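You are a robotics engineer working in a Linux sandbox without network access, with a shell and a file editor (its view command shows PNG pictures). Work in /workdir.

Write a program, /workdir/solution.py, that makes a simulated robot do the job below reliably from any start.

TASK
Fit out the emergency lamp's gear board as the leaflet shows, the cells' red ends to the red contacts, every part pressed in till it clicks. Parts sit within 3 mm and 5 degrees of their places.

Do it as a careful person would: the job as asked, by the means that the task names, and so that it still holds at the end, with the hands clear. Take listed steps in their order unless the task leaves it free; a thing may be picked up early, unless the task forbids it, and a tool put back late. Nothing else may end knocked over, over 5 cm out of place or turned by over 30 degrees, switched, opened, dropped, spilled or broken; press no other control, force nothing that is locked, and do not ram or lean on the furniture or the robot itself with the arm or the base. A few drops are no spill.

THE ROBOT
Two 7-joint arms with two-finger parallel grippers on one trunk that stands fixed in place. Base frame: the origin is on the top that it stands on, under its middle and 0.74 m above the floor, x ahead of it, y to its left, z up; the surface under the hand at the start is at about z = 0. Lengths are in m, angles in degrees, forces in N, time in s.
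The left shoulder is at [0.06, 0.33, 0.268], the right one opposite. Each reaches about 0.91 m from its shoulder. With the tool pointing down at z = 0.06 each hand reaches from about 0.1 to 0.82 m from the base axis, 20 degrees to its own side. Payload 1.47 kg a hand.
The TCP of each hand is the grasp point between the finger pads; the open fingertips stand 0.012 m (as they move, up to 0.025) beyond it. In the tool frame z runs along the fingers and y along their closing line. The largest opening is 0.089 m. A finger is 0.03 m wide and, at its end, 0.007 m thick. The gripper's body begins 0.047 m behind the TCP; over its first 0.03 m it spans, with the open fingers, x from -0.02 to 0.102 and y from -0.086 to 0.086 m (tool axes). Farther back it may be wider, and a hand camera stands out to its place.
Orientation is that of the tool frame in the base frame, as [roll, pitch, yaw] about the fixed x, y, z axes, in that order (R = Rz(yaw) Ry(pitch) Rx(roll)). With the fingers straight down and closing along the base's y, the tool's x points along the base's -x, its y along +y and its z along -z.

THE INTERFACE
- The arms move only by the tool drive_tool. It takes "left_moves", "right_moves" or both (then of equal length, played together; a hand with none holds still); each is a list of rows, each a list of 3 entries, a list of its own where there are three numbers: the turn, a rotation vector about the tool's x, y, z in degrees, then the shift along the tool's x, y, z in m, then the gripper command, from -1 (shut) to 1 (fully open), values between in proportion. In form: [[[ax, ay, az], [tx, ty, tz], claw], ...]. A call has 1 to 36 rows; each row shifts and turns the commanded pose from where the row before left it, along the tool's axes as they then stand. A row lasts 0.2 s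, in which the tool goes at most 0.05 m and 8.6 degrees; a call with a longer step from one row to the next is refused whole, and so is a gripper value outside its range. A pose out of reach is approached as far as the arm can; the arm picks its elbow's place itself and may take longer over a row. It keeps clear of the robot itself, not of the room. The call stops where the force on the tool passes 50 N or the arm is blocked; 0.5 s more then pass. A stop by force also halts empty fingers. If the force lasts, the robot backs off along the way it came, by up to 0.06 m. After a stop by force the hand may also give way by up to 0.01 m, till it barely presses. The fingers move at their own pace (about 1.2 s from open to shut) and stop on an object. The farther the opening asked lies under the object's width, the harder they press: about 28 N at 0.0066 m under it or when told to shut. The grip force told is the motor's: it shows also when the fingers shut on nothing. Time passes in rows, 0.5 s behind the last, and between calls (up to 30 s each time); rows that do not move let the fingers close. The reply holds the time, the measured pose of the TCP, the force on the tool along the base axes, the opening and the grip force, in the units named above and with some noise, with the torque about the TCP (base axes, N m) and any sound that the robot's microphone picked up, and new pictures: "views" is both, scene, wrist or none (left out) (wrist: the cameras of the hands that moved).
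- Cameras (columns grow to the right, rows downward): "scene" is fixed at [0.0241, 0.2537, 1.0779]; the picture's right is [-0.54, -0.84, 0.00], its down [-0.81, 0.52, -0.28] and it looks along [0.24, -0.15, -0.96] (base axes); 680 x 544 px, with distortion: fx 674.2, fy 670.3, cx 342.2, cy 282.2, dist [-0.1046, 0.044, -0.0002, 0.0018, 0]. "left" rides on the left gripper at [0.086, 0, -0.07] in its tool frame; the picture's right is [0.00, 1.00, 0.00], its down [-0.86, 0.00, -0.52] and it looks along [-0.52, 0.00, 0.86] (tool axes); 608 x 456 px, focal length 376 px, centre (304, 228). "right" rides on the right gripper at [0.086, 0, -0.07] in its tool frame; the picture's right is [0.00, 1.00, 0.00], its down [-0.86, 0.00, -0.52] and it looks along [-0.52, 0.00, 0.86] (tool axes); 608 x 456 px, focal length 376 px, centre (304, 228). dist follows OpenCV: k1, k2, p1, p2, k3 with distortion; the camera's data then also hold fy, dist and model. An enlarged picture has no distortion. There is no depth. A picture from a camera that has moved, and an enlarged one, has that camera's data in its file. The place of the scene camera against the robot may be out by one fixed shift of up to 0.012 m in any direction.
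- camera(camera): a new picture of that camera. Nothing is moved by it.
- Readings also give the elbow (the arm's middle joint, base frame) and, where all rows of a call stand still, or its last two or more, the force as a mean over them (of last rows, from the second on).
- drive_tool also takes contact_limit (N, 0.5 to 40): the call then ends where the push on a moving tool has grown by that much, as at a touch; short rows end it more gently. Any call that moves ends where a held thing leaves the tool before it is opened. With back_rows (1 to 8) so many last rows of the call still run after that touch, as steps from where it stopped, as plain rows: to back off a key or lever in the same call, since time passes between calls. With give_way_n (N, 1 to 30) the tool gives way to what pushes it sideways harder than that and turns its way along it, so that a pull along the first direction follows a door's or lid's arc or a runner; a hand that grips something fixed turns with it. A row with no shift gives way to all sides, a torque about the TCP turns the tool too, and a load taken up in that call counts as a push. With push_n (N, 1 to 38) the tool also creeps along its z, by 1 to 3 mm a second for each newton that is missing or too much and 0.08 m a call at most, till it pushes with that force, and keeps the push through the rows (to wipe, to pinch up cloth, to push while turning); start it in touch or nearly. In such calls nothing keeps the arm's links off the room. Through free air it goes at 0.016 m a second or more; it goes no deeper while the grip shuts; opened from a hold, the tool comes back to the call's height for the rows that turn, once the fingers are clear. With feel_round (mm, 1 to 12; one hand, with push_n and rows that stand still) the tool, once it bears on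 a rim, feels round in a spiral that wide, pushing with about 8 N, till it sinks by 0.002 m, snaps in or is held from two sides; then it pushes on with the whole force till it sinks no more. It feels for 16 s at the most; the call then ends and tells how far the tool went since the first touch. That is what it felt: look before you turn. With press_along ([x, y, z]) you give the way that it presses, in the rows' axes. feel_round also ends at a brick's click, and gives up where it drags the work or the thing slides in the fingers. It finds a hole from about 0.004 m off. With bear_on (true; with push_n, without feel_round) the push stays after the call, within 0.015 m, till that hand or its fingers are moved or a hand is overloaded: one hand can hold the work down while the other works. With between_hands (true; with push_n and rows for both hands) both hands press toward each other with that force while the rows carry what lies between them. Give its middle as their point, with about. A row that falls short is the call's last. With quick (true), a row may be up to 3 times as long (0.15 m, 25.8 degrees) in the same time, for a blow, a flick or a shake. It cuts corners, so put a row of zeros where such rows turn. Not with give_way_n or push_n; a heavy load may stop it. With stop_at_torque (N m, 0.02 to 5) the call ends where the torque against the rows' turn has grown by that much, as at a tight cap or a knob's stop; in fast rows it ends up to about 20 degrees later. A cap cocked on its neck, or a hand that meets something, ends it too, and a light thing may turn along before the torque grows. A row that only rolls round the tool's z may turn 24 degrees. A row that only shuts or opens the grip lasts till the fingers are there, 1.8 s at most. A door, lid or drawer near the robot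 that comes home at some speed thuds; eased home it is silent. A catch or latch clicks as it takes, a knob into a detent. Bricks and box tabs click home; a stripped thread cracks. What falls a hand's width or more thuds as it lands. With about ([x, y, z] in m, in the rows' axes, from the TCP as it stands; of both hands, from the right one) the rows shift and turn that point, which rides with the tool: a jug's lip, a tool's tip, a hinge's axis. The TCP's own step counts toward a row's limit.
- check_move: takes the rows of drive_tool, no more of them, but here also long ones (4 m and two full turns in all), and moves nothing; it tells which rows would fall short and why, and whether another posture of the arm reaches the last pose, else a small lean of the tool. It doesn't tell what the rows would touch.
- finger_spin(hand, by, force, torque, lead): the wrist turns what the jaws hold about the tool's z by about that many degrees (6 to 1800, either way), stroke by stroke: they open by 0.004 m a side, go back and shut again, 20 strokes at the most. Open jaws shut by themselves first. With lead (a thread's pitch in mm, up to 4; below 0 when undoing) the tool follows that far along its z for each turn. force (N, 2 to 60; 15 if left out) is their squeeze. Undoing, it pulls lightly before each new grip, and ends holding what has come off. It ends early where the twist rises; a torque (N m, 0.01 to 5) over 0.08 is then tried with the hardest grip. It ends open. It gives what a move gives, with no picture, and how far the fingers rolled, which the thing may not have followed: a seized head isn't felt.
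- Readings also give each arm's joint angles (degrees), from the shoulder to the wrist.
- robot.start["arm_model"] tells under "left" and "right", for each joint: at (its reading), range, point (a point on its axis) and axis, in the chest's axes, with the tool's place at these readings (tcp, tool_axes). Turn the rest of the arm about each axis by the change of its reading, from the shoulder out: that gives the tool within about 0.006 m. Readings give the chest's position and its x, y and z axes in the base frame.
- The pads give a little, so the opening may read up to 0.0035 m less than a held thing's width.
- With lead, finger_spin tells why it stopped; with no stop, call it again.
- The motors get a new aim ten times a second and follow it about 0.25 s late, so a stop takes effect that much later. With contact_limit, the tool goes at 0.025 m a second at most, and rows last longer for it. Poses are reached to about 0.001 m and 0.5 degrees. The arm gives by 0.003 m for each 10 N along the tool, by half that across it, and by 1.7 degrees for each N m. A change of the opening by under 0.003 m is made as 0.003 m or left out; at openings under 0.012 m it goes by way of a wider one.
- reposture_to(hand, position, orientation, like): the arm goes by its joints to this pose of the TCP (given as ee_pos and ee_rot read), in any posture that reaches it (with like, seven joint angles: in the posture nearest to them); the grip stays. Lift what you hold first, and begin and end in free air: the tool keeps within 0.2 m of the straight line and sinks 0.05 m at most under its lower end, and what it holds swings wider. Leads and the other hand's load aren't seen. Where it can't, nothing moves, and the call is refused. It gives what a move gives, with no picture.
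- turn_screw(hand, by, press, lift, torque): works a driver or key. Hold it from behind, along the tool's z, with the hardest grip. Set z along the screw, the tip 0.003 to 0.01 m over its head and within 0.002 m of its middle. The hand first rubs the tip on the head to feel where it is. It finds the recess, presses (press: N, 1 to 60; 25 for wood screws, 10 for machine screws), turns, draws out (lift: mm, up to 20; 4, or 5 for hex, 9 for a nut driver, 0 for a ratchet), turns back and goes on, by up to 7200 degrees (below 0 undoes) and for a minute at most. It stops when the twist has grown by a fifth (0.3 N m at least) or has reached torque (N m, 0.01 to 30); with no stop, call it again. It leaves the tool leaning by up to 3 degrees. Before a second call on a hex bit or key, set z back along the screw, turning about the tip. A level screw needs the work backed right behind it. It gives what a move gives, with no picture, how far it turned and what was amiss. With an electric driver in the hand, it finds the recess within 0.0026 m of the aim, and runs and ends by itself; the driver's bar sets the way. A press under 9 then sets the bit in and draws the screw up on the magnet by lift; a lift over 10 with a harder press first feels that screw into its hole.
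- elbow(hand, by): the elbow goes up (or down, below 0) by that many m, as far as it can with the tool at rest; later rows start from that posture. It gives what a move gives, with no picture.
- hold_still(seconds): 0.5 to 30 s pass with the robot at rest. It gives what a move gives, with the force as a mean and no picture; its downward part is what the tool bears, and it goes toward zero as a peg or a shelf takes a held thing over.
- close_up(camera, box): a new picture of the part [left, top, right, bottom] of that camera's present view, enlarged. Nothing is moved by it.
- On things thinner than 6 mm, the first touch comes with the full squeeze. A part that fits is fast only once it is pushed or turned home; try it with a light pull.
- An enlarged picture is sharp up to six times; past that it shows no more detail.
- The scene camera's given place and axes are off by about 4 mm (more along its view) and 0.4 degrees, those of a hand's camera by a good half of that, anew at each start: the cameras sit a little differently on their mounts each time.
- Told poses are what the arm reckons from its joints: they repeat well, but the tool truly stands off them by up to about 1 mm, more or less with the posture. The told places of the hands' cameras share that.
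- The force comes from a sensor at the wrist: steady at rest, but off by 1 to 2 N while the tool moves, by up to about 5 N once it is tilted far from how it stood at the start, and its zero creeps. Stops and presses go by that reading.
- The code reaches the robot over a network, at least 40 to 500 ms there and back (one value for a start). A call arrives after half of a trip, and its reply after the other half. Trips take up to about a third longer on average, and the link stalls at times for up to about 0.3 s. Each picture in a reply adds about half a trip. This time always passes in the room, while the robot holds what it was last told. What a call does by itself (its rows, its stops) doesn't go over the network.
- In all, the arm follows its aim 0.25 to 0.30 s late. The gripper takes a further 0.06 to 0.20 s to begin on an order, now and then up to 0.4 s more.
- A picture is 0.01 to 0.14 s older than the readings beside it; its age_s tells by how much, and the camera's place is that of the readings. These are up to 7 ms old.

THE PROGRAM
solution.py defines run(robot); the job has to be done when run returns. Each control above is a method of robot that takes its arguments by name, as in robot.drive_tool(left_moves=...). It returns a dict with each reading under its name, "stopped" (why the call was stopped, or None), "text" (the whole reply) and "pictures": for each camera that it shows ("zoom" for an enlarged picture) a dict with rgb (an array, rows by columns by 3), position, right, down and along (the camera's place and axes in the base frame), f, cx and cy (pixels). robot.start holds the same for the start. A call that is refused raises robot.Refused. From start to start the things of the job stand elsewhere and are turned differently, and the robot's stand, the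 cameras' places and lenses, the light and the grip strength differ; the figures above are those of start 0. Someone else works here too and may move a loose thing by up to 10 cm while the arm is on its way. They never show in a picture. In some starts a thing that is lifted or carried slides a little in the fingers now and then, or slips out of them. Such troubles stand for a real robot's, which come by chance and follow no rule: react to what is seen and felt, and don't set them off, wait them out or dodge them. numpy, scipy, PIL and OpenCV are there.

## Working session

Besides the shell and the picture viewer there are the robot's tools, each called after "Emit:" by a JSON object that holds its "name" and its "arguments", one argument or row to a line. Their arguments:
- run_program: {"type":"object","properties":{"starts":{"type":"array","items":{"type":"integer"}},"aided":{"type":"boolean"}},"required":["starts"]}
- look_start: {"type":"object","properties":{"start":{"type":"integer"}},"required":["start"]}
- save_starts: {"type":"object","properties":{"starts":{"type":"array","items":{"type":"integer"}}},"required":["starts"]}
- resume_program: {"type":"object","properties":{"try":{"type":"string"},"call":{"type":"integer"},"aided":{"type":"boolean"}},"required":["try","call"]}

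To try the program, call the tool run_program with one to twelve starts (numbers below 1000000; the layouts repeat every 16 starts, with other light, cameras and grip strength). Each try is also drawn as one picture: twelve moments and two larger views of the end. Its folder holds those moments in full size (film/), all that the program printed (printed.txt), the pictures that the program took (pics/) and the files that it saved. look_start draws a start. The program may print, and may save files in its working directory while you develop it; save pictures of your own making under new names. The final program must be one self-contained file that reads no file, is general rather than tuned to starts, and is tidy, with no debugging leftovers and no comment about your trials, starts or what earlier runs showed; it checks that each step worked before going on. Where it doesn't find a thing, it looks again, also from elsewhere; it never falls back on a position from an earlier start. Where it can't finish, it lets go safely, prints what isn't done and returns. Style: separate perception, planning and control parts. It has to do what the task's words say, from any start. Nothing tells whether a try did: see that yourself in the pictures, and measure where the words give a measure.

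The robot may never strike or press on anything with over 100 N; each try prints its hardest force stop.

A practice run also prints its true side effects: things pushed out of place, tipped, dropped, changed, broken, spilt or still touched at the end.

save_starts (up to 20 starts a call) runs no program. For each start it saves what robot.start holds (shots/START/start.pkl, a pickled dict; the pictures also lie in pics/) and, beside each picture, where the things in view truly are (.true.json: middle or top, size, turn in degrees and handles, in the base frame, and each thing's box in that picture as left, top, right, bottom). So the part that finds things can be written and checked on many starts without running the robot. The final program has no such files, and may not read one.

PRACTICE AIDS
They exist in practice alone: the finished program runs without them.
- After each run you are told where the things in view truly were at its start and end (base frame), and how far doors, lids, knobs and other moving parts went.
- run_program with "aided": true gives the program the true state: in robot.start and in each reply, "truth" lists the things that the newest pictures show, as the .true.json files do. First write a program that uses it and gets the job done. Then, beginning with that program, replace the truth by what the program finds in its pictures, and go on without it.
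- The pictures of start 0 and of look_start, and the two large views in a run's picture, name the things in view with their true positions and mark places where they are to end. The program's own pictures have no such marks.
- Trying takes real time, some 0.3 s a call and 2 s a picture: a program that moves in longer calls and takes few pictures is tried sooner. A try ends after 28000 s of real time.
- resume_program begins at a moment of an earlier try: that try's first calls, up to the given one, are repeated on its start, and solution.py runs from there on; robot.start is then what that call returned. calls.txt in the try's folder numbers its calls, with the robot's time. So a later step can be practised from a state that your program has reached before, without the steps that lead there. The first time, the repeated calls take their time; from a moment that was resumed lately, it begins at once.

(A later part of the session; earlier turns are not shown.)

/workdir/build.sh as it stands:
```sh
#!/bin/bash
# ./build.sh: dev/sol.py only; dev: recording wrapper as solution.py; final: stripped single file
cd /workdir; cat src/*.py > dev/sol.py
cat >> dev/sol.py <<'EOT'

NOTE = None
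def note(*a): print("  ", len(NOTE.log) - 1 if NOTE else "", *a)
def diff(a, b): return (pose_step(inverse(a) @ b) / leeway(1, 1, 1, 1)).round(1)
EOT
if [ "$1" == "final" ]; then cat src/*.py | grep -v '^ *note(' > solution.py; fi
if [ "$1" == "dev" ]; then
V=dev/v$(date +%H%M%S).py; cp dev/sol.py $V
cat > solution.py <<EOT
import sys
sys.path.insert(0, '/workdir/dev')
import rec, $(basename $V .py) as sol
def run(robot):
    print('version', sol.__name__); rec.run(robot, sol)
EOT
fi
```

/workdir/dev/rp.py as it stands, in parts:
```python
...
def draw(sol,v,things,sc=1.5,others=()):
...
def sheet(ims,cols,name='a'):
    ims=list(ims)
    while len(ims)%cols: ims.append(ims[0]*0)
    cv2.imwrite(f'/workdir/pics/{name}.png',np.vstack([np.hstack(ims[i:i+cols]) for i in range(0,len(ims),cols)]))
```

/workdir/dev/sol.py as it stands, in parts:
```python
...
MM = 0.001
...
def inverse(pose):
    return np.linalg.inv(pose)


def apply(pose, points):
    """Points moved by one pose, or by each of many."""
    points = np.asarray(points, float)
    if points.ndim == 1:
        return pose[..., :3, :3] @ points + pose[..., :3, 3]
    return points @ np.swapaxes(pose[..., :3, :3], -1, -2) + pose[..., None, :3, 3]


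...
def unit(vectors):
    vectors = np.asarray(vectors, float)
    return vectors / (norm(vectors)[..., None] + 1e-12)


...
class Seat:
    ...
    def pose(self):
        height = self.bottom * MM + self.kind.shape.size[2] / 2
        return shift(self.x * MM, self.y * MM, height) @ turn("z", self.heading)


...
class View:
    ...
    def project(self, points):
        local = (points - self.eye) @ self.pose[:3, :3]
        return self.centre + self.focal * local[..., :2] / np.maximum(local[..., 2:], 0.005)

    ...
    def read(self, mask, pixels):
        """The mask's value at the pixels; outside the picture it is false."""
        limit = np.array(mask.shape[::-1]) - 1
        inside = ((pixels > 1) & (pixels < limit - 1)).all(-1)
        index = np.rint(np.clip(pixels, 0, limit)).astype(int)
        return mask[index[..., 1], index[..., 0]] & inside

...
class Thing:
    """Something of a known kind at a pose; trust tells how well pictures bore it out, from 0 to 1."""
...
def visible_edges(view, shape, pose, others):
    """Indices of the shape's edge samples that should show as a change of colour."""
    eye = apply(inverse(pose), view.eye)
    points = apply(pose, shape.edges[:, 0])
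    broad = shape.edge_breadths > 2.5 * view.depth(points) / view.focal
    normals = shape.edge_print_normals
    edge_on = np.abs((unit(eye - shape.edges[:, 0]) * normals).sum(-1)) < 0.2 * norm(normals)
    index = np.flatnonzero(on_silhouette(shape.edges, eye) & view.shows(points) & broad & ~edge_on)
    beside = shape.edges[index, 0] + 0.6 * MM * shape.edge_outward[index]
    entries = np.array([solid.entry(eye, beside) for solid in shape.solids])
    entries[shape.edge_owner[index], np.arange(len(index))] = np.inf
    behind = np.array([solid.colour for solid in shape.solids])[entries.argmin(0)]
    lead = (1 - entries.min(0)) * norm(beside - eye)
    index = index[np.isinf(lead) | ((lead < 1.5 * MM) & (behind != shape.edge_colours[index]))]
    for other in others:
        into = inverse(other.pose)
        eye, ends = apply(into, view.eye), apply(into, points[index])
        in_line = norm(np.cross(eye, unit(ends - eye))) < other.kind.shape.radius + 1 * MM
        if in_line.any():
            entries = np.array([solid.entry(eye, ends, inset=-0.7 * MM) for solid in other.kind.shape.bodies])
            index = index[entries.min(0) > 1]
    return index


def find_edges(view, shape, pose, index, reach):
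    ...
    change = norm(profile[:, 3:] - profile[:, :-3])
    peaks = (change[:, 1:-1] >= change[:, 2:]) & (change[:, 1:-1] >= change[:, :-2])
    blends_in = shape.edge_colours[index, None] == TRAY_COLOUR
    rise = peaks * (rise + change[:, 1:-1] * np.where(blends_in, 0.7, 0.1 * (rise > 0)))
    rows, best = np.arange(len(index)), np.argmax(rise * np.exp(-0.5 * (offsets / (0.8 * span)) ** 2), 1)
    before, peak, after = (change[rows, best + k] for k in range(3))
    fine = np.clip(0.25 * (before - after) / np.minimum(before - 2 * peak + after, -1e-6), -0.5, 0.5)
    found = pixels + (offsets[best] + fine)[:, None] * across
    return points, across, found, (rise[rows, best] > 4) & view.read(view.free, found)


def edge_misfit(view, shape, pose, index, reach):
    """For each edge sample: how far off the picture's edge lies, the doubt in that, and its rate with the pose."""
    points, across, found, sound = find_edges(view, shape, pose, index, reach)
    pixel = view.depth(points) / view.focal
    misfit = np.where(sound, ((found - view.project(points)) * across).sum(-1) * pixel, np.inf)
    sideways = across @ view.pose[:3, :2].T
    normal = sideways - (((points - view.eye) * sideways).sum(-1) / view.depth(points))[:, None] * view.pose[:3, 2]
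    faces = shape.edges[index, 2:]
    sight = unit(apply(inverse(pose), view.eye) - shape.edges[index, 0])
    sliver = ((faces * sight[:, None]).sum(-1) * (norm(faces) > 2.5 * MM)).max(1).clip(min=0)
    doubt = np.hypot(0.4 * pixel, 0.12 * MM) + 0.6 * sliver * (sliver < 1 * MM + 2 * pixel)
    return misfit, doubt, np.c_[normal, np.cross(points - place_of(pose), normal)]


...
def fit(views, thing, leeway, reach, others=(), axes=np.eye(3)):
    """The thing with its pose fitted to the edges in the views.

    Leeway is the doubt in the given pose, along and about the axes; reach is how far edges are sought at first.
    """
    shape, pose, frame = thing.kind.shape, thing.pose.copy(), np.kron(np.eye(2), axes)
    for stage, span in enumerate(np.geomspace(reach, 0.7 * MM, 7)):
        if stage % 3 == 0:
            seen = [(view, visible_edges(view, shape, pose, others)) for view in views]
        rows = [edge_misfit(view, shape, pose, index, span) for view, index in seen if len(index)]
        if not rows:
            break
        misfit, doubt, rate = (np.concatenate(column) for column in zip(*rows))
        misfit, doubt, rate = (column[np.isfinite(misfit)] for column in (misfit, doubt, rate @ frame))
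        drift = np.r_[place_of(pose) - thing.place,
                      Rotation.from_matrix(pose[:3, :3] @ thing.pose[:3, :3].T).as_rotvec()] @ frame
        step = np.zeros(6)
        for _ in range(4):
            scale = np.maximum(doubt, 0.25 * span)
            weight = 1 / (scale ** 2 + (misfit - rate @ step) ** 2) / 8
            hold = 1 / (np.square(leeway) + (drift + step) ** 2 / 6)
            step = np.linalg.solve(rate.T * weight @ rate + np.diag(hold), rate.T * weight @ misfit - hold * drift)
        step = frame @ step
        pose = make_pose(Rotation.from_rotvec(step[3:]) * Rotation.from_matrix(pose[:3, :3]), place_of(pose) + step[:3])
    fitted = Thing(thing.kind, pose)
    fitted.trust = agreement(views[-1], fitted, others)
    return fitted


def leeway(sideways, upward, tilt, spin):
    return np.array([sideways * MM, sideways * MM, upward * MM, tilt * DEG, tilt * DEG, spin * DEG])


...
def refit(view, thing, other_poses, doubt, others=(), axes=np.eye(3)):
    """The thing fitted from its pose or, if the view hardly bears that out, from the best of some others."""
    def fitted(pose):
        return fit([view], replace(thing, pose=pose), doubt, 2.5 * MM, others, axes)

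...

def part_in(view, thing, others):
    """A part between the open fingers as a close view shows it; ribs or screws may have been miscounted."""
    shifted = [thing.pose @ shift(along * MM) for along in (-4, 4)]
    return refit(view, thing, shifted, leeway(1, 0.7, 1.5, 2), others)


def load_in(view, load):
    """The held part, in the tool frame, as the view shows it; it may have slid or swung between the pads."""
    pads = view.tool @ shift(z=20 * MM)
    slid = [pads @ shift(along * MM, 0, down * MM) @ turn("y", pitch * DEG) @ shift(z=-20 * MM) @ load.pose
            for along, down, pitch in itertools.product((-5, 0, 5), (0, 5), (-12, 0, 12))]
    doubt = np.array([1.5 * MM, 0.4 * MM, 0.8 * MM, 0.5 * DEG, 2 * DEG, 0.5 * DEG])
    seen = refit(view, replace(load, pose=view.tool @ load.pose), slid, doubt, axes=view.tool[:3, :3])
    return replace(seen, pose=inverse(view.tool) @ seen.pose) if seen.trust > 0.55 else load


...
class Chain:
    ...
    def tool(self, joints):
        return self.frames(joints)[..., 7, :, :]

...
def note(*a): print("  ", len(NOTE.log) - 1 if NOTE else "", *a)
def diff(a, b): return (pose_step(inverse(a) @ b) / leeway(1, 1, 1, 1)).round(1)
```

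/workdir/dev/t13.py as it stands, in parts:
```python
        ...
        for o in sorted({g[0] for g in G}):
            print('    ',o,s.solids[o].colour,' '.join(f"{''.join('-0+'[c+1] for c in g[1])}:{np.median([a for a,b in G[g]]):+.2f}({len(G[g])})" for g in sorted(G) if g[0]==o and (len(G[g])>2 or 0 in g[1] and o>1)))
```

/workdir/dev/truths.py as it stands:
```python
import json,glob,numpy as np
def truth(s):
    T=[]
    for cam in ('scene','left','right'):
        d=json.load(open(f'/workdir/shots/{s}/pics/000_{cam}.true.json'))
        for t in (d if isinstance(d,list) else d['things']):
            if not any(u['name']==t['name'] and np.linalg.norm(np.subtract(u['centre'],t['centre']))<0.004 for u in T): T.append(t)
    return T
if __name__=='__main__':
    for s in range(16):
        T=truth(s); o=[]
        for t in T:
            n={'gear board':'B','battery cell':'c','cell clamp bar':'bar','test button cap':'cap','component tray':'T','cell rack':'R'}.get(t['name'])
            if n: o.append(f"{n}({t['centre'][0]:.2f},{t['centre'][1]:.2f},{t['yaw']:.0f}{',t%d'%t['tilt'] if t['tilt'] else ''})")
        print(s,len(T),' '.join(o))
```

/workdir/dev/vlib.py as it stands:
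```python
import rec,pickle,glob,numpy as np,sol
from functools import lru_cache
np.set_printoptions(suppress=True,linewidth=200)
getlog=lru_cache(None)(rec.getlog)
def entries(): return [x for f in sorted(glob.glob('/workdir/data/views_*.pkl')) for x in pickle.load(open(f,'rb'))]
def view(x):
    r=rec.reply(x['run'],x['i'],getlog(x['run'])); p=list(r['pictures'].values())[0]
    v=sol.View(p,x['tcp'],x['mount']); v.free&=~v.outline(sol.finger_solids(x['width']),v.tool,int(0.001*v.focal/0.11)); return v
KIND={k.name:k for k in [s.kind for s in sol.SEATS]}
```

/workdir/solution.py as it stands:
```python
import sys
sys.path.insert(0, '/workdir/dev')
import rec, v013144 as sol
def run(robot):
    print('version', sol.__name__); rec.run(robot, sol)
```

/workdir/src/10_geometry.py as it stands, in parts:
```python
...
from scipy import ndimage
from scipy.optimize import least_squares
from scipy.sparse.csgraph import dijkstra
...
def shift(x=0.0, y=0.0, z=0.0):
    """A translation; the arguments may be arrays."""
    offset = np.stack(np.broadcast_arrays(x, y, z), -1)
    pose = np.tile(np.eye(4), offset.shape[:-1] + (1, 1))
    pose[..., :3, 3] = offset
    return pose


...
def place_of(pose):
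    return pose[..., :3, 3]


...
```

```bash
cd /workdir/dev && cat > t16.py <<'E'
from vlib import *
import sys,collections,rp
from sol import *
ims=[]
for x in entries():
    if sys.argv[1] in x['kind'] and x['fn']=='tried' and x['zoom'] and x['trust']>0.5:
        v=view(x); k=KIND[x['kind']]; p=x['after'].copy(); sight=unit(p[:3,3]-v.eye); p[:3,3]+=sight*(x['truth']['centre'][2]-p[2,3])/sight[2]
        t=fit([v],Thing(k,p),leeway(1,0.01,0.3,2),1*MM); s=k.shape
        idx=visible_edges(v,s,t.pose,[]); m,d,_=edge_misfit(v,s,t.pose,idx,0.7*MM)
        print(x['run'],x['i'],x['kind'],round(t.trust,2),'eye',(apply(inverse(t.pose),v.eye)/MM).round(),end=' ')
        G=collections.defaultdict(list)
        for i,mm,dd in zip(idx,m,d):
            if np.isfinite(mm): G[(s.edge_owner[i],tuple(np.rint(s.edge_outward[i]*1.2).astype(int)[:3 if s.edge_owner[i]<2 else 2]))].append((mm/MM,dd/MM))
        for o in sorted({g[0] for g in G}):
            print(' |',o,' '.join(f"{''.join('-0+'[c+1] for c in g[1])}:{np.median([a for a,b in G[g]]):+.2f}({len(G[g])})" for g in sorted(G) if g[0]==o and (len(G[g])>2 or 0 in g[1] and o>1)),end='')
        print()
        if x['i'] in (476,469,512,473):
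            im=rp.draw(sol,v,[t],sc=3); u=(v.project(t.place)*3).astype(int); I=cv2.copyMakeBorder(im,400,400,400,400,0); ims.append(I[u[1]+50:u[1]+750,u[0]+100:u[0]+700])
rp.sheet(ims[:4],2)
E
python t16.py narrow
```

```text
21 476 narrow terminal block 0.9 eye [-88.   0.  98.]  | 0 00+:-0.05(3) | 1 -00:-0.02(8) | 2 -0:+0.00(2) 0-:+0.06(2) 0+:+0.03(2) +0:-0.01(2) | 3 -0:-0.07(2) 0-:+0.03(2) 0+:+0.04(2) +0:+0.08(2)
21 480 narrow terminal block 0.9 eye [-88.   0.  98.]  | 0 00+:-0.04(3) | 1 -00:-0.01(8) | 2 -0:-0.01(2) 0-:+0.06(2) 0+:+0.02(2) +0:+0.02(2) | 3 -0:-0.07(2) 0-:+0.04(2) 0+:+0.04(2) +0:+0.08(2)
22.1 473 narrow terminal block 0.96 eye [-59.   0. 118.]  | 0 -00:+0.25(9) +00:-0.03(8) | 1 -00:-0.18(8) | 2 -0:+0.05(2) 0-:+0.02(2) 0+:+0.03(2) +0:-0.01(2) | 3 -0:+0.01(2) 0-:+0.04(2) 0+:+0.03(2) +0:+0.06(2)
22.1 479 narrow terminal block 0.98 eye [-58.  -0. 119.]  | 0 -00:+0.38(10) +00:+0.00(8) | 1 -00:-0.02(8) | 2 -0:+0.02(2) 0-:+0.03(2) 0+:+0.06(2) +0:+0.03(2) | 3 -0:-0.04(2) 0-:+0.04(2) 0+:+0.05(2) +0:+0.10(2)
22.1 485 narrow terminal block 0.87 eye [-59.   0. 119.]  | 0 -00:+0.40(10) +00:+0.01(8) | 1 -00:-0.01(8) | 2 -0:+0.02(2) 0-:+0.05(2) 0+:+0.05(2) +0:+0.04(2) | 3 -0:-0.06(2) 0-:+0.06(2) 0+:+0.05(2) +0:+0.11(2)
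22.1 492 narrow terminal block 0.96 eye [-58.  -0. 119.]  | 0 -00:+0.34(10) +00:-0.01(7) | 1 -00:-0.06(8) | 2 -0:+0.00(2) 0-:+0.02(2) 0+:+0.02(2) +0:+0.02(2) | 3 -0:-0.01(2) 0-:+0.03(2) 0+:+0.03(2) +0:+0.05(2)
22.6 469 narrow terminal block 0.65 eye [-86.  -1.  99.]  | 0  | 1  | 2 -0:+0.01(2) 0-:+0.09(2) 0+:+0.08(2) +0:+0.09(2) | 3 -0:-0.00(2) 0-:+0.09(2) 0+:+0.09(2) +0:+0.12(2)
22.6 475 narrow terminal block 0.75 eye [-86.  -1.  98.]  | 0  | 1 -00:+0.14(8) | 2 -0:-0.04(2) 0-:+0.10(2) 0+:+0.06(2) +0:+0.17(2) | 3 -0:-0.09(2) 0-:+0.10(2) 0+:+0.08(2) +0:+0.21(2)
22.6 479 narrow terminal block 0.67 eye [-87.  -1.  97.]  | 0  | 1 -00:+0.40(3) | 2 -0:+0.03(2) 0-:+0.07(2) 0+:+0.06(2) +0:+0.06(2) | 3 -0:-0.04(2) 0-:+0.06(2) 0+:+0.10(2) +0:+0.17(2)
22.6 486 narrow terminal block 0.79 eye [-86.  -1.  99.]  | 0  | 1 -00:+0.05(8) | 2 -0:-0.03(2) 0-:+0.06(2) 0+:+0.10(2) +0:+0.14(2) | 3 -0:-0.05(2) 0-:+0.07(2) 0+:+0.11(2) +0:+0.16(2)
22.6 512 narrow terminal block 0.58 eye [88.  1. 97.]  | 0  | 1  | 2 -0:+0.16(2) 0-:+0.11(2) 0+:+0.05(2) +0:-0.01(2) | 3 -0:+0.07(2) 0-:+0.10(2) 0+:+0.08(2) +0:+0.05(2)
22.6 518 narrow terminal block 0.62 eye [88.  1. 97.]  | 0  | 1  | 2 -0:+0.19(2) 0-:+0.13(2) 0+:+0.06(2) +0:-0.05(2) | 3 -0:+0.09(2) 0-:+0.11(2) 0+:+0.07(2) +0:+0.05(2)
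22.6 524 narrow terminal block 0.65 eye [88.  1. 97.]  | 0  | 1  | 2 -0:+0.11(2) 0-:+0.07(2) 0+:+0.07(2) +0:-0.03(2) | 3 -0:+0.04(2) 0-:+0.01(2) 0+:+0.12(2) +0:+0.04(2)
22.6 531 narrow terminal block 0.83 eye [88.  1. 98.]  | 0  | 1 +00:+0.09(8) | 2 -0:+0.21(2) 0-:+0.06(2) 0+:+0.14(2) +0:-0.07(2) | 3 -0:+0.16(2) 0-:+0.01(2) 0+:+0.18(2) +0:-0.02(2)
```

View /workdir/pics/a.png

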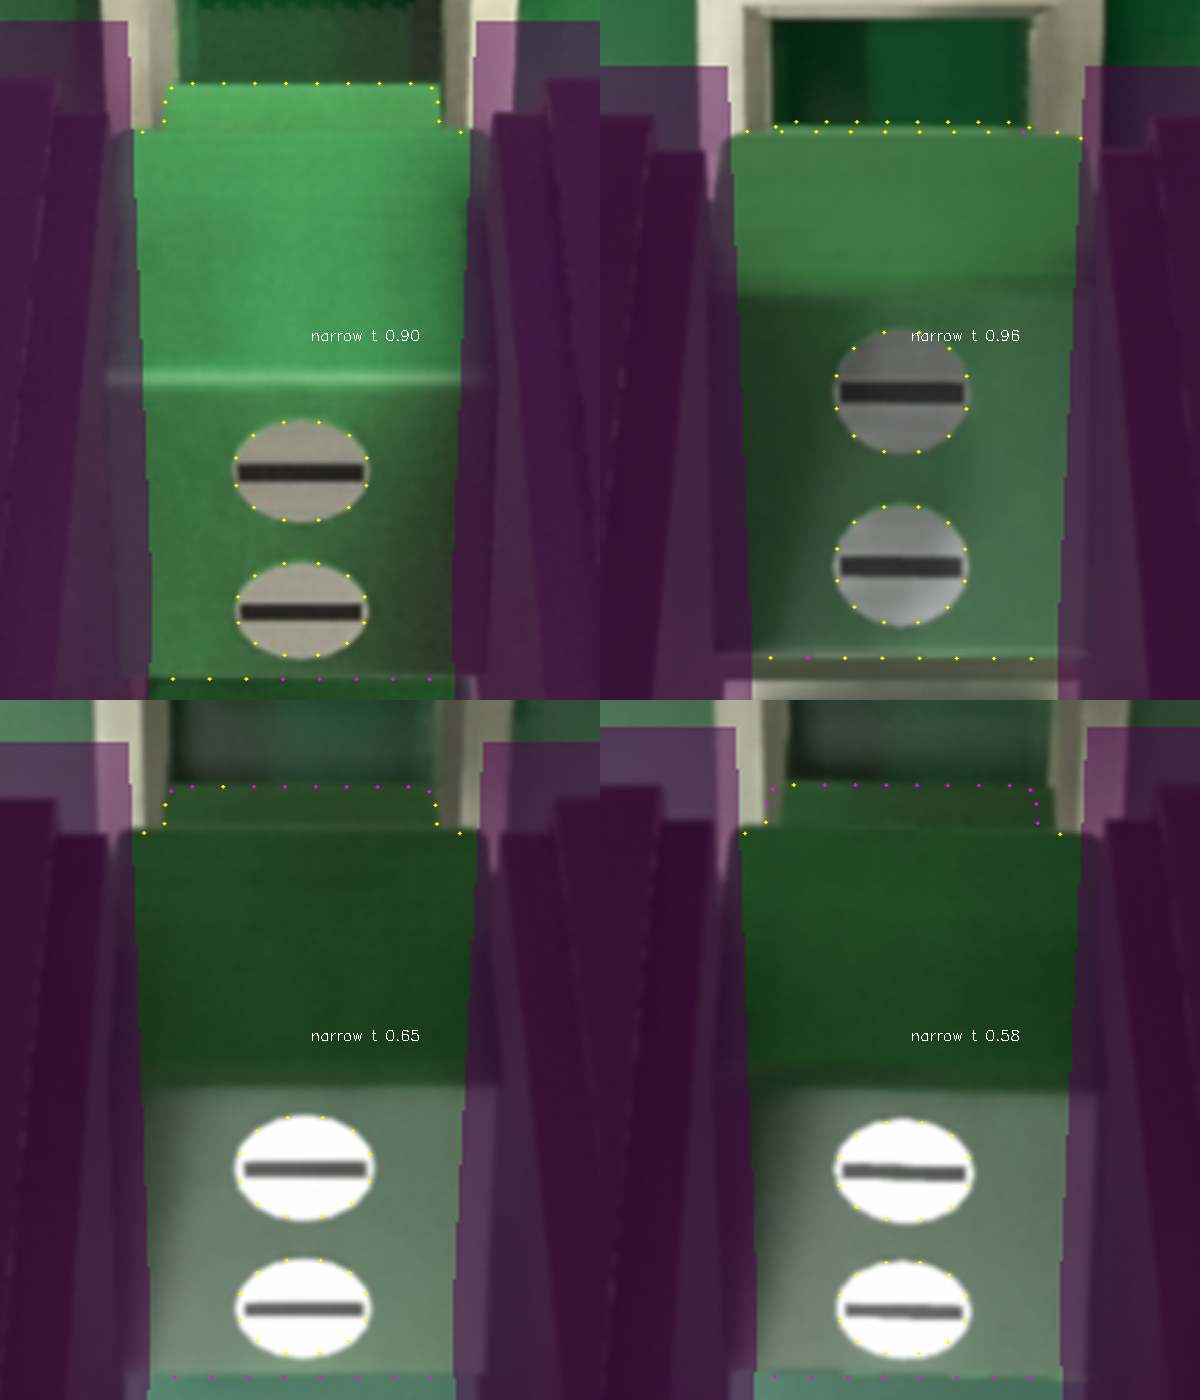

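```bash
cd /workdir && cat > dev/ed.py <<'E'
G,P,V,B,R,L,C,J='10_geometry.py 20_product.py 30_perception.py 35_bench.py 40_robot.py 45_planner.py 50_control.py 60_job.py'.split()
def sub(f,a,b):
    f='/workdir/src/'+f; s=open(f).read(); assert s.count(a)==1,(f,a,s.count(a)); open(f,'w').write(s.replace(a,b))
def cut(f,a,b,new):
    f='/workdir/src/'+f; s=open(f).read(); assert s.count(a)==1,(f,a,s.count(a)); i=s.index(a); j=s.index(b,i) if b else len(s); open(f,'w').write(s[:i]+new+s[j:])
E
cd dev && python - <<'E'
from ed import *
sub(V,"0.6 * MM * shape.edge_outward[index]","0.25 * MM * shape.edge_outward[index]")
cut(V,"def edge_misfit","    points, across",'''def edge_misfit(view, shape, pose, index, reach):
    """For each edge sample: how far off the picture's edge lies, the doubt in that, and its rate of change.

    The rate is with the pose, and with the swelling that glare and blur give to prints and to bodies.
    """
''')
sub(V,"""    return misfit, doubt, np.c_[normal, np.cross(points - place_of(pose), normal)]""","""    printed = shape.edge_print_normals[index].any(1)
    return misfit, doubt, np.c_[normal, np.cross(points - place_of(pose), normal), printed, ~printed]""")
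sub(V,"""    shape, pose, frame = thing.kind.shape, thing.pose.copy(), np.kron(np.eye(2), axes)
""","""    shape, pose, frame = thing.kind.shape, thing.pose.copy(), block_diag(axes, axes, np.eye(2))
    leeway = np.r_[leeway, 0.1 * MM, 0.06 * MM]
""")
sub(V,""".T).as_rotvec()] @ frame
        step = np.zeros(6)""",""".T).as_rotvec(), 0, 0] @ frame
        step = np.zeros(8)""")
sub(V,"Rotation.from_rotvec(step[3:]) * Rotation.from_matrix(pose[:3, :3]), place_of(pose) + step[:3])","Rotation.from_rotvec(step[3:6]) * Rotation.from_matrix(pose[:3, :3]), place_of(pose) + step[:3])")
sub(G,"from scipy.optimize","from scipy.linalg import block_diag\nfrom scipy.optimize")
sub(V,"np.array([1.5 * MM, 0.4 * MM, 0.8 * MM,","np.array([0.6 * MM, 0.4 * MM, 0.6 * MM,")
E
cd .. && ./build.sh && cd dev && cat > t15.py <<'E'
from vlib import *
import sys,collections,io
from sol import *
sol.note=lambda *a:None
E=collections.defaultdict(list)
for x in entries():
    if x['zoom'] and x['trust']>0.5 and x['truth']:
        v=view(x); k=KIND[x['kind']]
        p=x['after'].copy(); sight=unit(p[:3,3]-v.eye); p[:3,3]+=sight*(x['truth']['centre'][2]-p[2,3])/sight[2]
        h=unit(v.tool[:3,0]*[1,1,0]); A=np.array([h,np.cross([0,0,1],h),[0,0,1]]); row=[]
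        for off in ([0,0,0],[0,0,3],[3,0,0]) if x['fn']=='tried' else ([0,0,0],[1.3,0,1.5]):
            t=Thing(k,shift(*(np.array(off)@A*MM))@p)
            for _ in range(1+(x['fn']=='tried')):
                if x['fn']=='pick_up': t=part_in(v,t,[])
                else: t=load_in(v,replace(t,pose=inverse(v.tool)@t.pose)); t=replace(t,pose=v.tool@t.pose)
            row+=[*(A@(t.place-p[:3,3])/MM)[[0,2]],t.trust]
        E[x['kind'][:10],x['fn']].append(row)
for k,e in E.items(): print(f'{k[0]:11s}{k[1]:8s}{len(e):3d}',np.mean(e,0).round(2),np.std(e,0).round(1),np.min(e,0)[2].round(2))
E
python t15.py
```

```text
cell       pick_up  11 [-0.12 -0.24  0.97  0.49  0.41  0.97] [0.2 0.1 0.  0.3 0.3 0. ] 0.95
cell       tried     9 [ 0.03 -0.11  0.96  0.32  0.27  0.96  0.36  0.18  0.96] [0.2 0.2 0.  0.4 0.4 0.  0.5 0.5 0. ] 0.89
clamp bar  pick_up   3 [ 0.24 -0.    1.    0.54  0.62  1.  ] [0.1 0.1 0.  0.2 0.1 0. ] 1.0
clamp bar  tried     3 [0.43 0.35 0.98 0.62 0.76 0.98 2.13 0.68 0.88] [0.1 0.1 0.  0.2 0.2 0.  1.2 0.3 0.1] 0.96
charger mo pick_up   3 [-2.13  0.3   0.98 -1.53  0.75  0.98] [1.7 0.1 0.  1.7 0.2 0. ] 0.96
charger mo tried     3 [ 0.63  0.64  0.97 -0.34  2.83  0.82  0.98 -0.1   0.89] [0.1 0.1 0.  0.1 0.1 0.  1.7 0.5 0.1] 0.96
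relay      pick_up   6 [-0.02 -0.02  0.99  0.75  0.65  0.99] [0.1 0.1 0.  0.1 0.2 0. ] 0.95
relay      tried     6 [0.06 0.04 0.95 0.46 0.22 0.93 0.44 0.03 0.92] [0.1 0.1 0.  1.7 1.  0.1 1.3 0.8 0.1] 0.86
mains fuse pick_up   3 [-0.16 -0.19  1.    0.66  0.66  1.  ] [0.1 0.1 0.  0.1 0.1 0. ] 1.0
mains fuse tried     3 [ 0.14  0.16  0.87 -0.51 -0.72  0.83 -0.66 -0.41  0.84] [0.1 0.1 0.1 0.1 0.3 0.1 0.4 0.1 0.1] 0.79
battery fu pick_up   3 [-0.14 -0.17  1.    0.76  0.77  1.  ] [0.  0.  0.  0.  0.1 0. ] 1.0
battery fu tried     3 [ 0.17  0.18  0.96 -0.46 -0.51  0.96  0.42  0.46  0.95] [0.1 0.1 0.  0.  0.  0.  0.6 0.7 0. ] 0.92
button cap pick_up   3 [-0.05 -0.07  0.89  1.    0.95  0.87] [0.1 0.1 0.1 0.1 0.1 0. ] 0.82
button cap tried     3 [-0.1  -0.07  0.89  0.4   0.4   0.9   0.48  0.42  0.9 ] [0.1 0.1 0.  0.5 0.6 0.  0.7 0.5 0. ] 0.84
medium ter pick_up   4 [0.03 0.02 0.99 0.84 0.86 0.99] [0. 0. 0. 0. 0. 0.] 0.97
medium ter tried     3 [ 0.04  0.02  0.92 -0.45 -0.5   0.94 -0.36 -0.38  0.93] [0.  0.  0.  0.1 0.1 0.  0.1 0.1 0. ] 0.9
wide termi pick_up   3 [0.12 0.06 1.   0.85 0.79 1.  ] [0. 0. 0. 0. 0. 0.] 1.0
wide termi tried     3 [ 0.26  0.19  0.96 -0.02 -0.11  0.95 -0.02 -0.1   0.95] [0.1 0.1 0.  0.1 0.1 0.1 0.1 0.1 0.1] 0.9
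narrow ter pick_up   4 [-0.11 -0.06  0.96  0.76  1.02  0.96] [0.  0.1 0.  0.2 0.1 0. ] 0.92
narrow ter tried    14 [ 0.02  0.15  0.81  0.25  2.74  0.27  0.69 -0.54  0.57] [0.1 0.1 0.1 0.4 0.4 0.4 1.7 0.5 0.4] 0.58
```

```bash
cd /workdir/dev && python - <<'E'
from ed import *
cut(V,"    def fitted(pose):","def part_in",'''    seen = fit([view], thing, doubt, 2.5 * MM, others, axes)
    note("refit", round(seen.trust, 2), diff(thing.pose, seen.pose))
    if seen.trust < 0.85:
        rivals = [fit([view], replace(thing, pose=pose), 2.5 * doubt, 2.5 * MM, others, axes) for pose in other_poses]
        rival = max(rivals, key=lambda rival: rival.trust)
        note("rival", round(rival.trust, 2), diff(thing.pose, rival.pose))
        if rival.trust > max(seen.trust + 0.12, 0.5):
            return rival
    return seen


''')
sub(V,"if seen.trust > 0.55 else load","if seen.trust > 0.5 else load")
sub(V,"itertools.product((-5, 0, 5), (0, 5), (-12, 0, 12))","itertools.product((-4, 0, 4), (0, 4, 8), (-12, 0, 12))")
E
cd .. && ./build.sh && cd dev && time python t15.py; cat t8.py | head -40
```

```text
cell       pick_up  11 [-0.12 -0.24  0.97  0.49  0.41  0.97] [0.2 0.1 0.  0.3 0.3 0. ] 0.95
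cell       tried     9 [ 0.03 -0.11  0.96  0.32  0.27  0.96  0.31  0.1   0.96] [0.2 0.2 0.  0.4 0.4 0.  0.5 0.6 0. ] 0.89
clamp bar  pick_up   3 [ 0.24 -0.    1.    0.54  0.62  1.  ] [0.1 0.1 0.  0.2 0.1 0. ] 1.0
clamp bar  tried     3 [0.43 0.35 0.98 0.62 0.76 0.98 0.46 0.42 0.98] [0.1 0.1 0.  0.2 0.2 0.  0.2 0.2 0. ] 0.96
charger mo pick_up   3 [-1.83  0.52  0.98 -1.59  0.7   0.98] [1.5 0.3 0.  1.7 0.2 0. ] 0.96
charger mo tried     3 [0.63 0.64 0.97 0.78 0.75 0.97 0.75 0.73 0.97] [0.1 0.1 0.  0.1 0.1 0.  0.1 0.1 0. ] 0.96
relay      pick_up   6 [-0.02 -0.02  0.99  0.75  0.65  0.99] [0.1 0.1 0.  0.1 0.2 0. ] 0.95
relay      tried     6 [0.06 0.04 0.95 0.29 0.24 0.97 0.21 0.03 0.94] [0.1 0.1 0.  0.4 0.4 0.  0.8 0.4 0.1] 0.86
mains fuse pick_up   3 [-0.16 -0.19  1.    0.66  0.66  1.  ] [0.1 0.1 0.  0.1 0.1 0. ] 1.0
mains fuse tried     3 [0.14 0.16 0.87 0.35 0.49 0.89 0.47 0.63 0.89] [0.1 0.1 0.1 0.9 1.1 0.1 0.7 1.  0.1] 0.79
battery fu pick_up   3 [-0.14 -0.17  1.    0.76  0.77  1.  ] [0.  0.  0.  0.  0.1 0. ] 1.0
battery fu tried     3 [0.17 0.18 0.96 0.42 0.47 0.96 0.52 0.56 0.95] [0.1 0.1 0.  0.4 0.4 0.  0.5 0.5 0. ] 0.92
button cap pick_up   3 [-0.05 -0.07  0.89  1.    0.95  0.87] [0.1 0.1 0.1 0.1 0.1 0. ] 0.82
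button cap tried     3 [-0.1  -0.07  0.89  0.31  0.35  0.9  -0.63 -0.71  0.91] [0.1 0.1 0.  0.6 0.7 0.  1.  1.  0. ] 0.84
medium ter pick_up   4 [0.03 0.02 0.99 0.84 0.86 0.99] [0. 0. 0. 0. 0. 0.] 0.97
medium ter tried     3 [ 0.04  0.02  0.92 -0.54 -0.58  0.93 -0.3  -0.33  0.93] [0.  0.  0.  0.1 0.1 0.  0.1 0.1 0. ] 0.9
wide termi pick_up   3 [0.12 0.06 1.   0.85 0.79 1.  ] [0. 0. 0. 0. 0. 0.] 1.0
wide termi tried     3 [0.26 0.19 0.96 0.35 0.28 0.96 0.27 0.2  0.96] [0.1 0.1 0.  0.4 0.4 0.  0.2 0.2 0. ] 0.9
narrow ter pick_up   4 [-0.11 -0.06  0.96  0.76  1.02  0.96] [0.  0.1 0.  0.2 0.1 0. ] 0.92
narrow ter tried    14 [ 0.02  0.15  0.81  1.12  1.6   0.81 -0.2  -0.22  0.82] [0.1 0.1 0.1 1.3 1.5 0.1 0.3 0.5 0.1] 0.58
from plib import *
from truths import truth
class R:
    def __init__(s,n): s.start=pickle.load(open(f'/workdir/shots/{n}/start.pkl','rb'))
for n in map(int,sys.argv[1:]):
    t0=time.time(); job=Job(R(n)); P=job.planner; b=job.bench
    for arm in job.arms: b.take_in(arm.first_view(),P.robot_balls(arm))
    print('start',n,round(time.time()-t0,1),b.walls,b.leaflet_seen,b.board and desc(b.board),[(t.kind.name[:6],round(t.trust,2)) for t in b.loose])
    if n==0: print({a.side:(P.parked[a]/DEG).round() for a in job.arms},[P.room(a,P.parked[a][None],finger_balls(0.088)) for a in job.arms])
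    T=true_things(truth(n)); b.board=[t for t in T if t.kind.is_board][0]; b.loose=[t for t in T if not t.kind.is_board]
    L=[t for t in truth(n) if t['name']=='leaflet'][0]; b.leaflet=LEAFLET.moved(shift(*L['centre'][:2])@turn('z',0.)@shift(-0.0965)); b.walls[1]=max(0.52,max(t.place[1] for t in T)+0.1)
    for a in job.arms:
        t0=time.time(); r=P.route(a,P.parked[a]); a.joints=r[-1]; a.at_work=False; print('  park',a.side,len(r),round(time.time()-t0,2))
    b.bare[:]=(MAP[...,0]>0.08)&(MAP[...,0]<0.44); again=False
    while b.steps_done<13:
        seat=SEATS[b.steps_done]
        t0=time.time()
        if not b.parts(seat.kind): b.note_step_done(); continue
        try: tr=TransferSearch(P,seat).best(not again)
        except Setback as e: print('  ',e,round(time.time()-t0,1)); b.loose.remove(b.parts(seat.kind)[0]); b.note_step_done(); continue
        t1=time.time(); a=tr.arm; P.other(a).joints=P.parked[P.other(a)]; P.other(a).pose=P.other(a).chain.tool(P.other(a).joints)
        DBG=(a,tr)
        a.width=tr.opening; r1=P.route(a,tr.over_part); a.joints=tr.over_part; a.pose=a.chain.tool(a.joints); a.load=Thing(seat.kind,inverse(tr.grasp.hold)); a.width=tr.grasp.width
        r2=P.route(a,tr.over_goal); a.joints=tr.over_goal; a.pose=a.chain.tool(a.joints); a.load=None
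        print(f"   {seat.kind.name[:10]:10s} {a.side:5s} seat {tr.to_seat} lean {tr.grasp.lean/DEG:4.0f} gcost {tr.grasp.cost:.1f} cost {tr.cost:.1f} op {(tr.opening-tr.grasp.width)/MM:.0f} t {t1-t0:.1f} {time.time()-t1:.1f} routes {len(r1)} {len(r2)}",(tr.over_part/DEG).round().astype(int),(tr.over_goal/DEG).round().astype(int))
        b.loose.remove(tr.grasp.thing); again=not tr.to_seat
        if again: b.loose.append(Thing(seat.kind,tr.goal,1)); print('      staged',tr.goal[:3,3]); continue
        a.aim=tr.goal@tr.grasp.hold; pa,tool,_=P.press_posture(a,apply(b.board.pose@seat.pose,[0,0,seat.kind.shape.size[2]/2]))
        if pa is not a or tilt_of(tool)<179*DEG or abs(wrap(heading_of(tool)-heading_of(a.aim)))>0.1: print('      press',pa.side,180-tilt_of(tool)/DEG,wrap(heading_of(tool)-heading_of(a.aim))/DEG)
        b.note_step_done()
real	0m43.319s
user	0m43.415s
sys	0m0.172s
```

```bash
cd /workdir && ./build.sh dev && python -m pyflakes dev/sol.py 2>/dev/null
```

```text
(no output)
```

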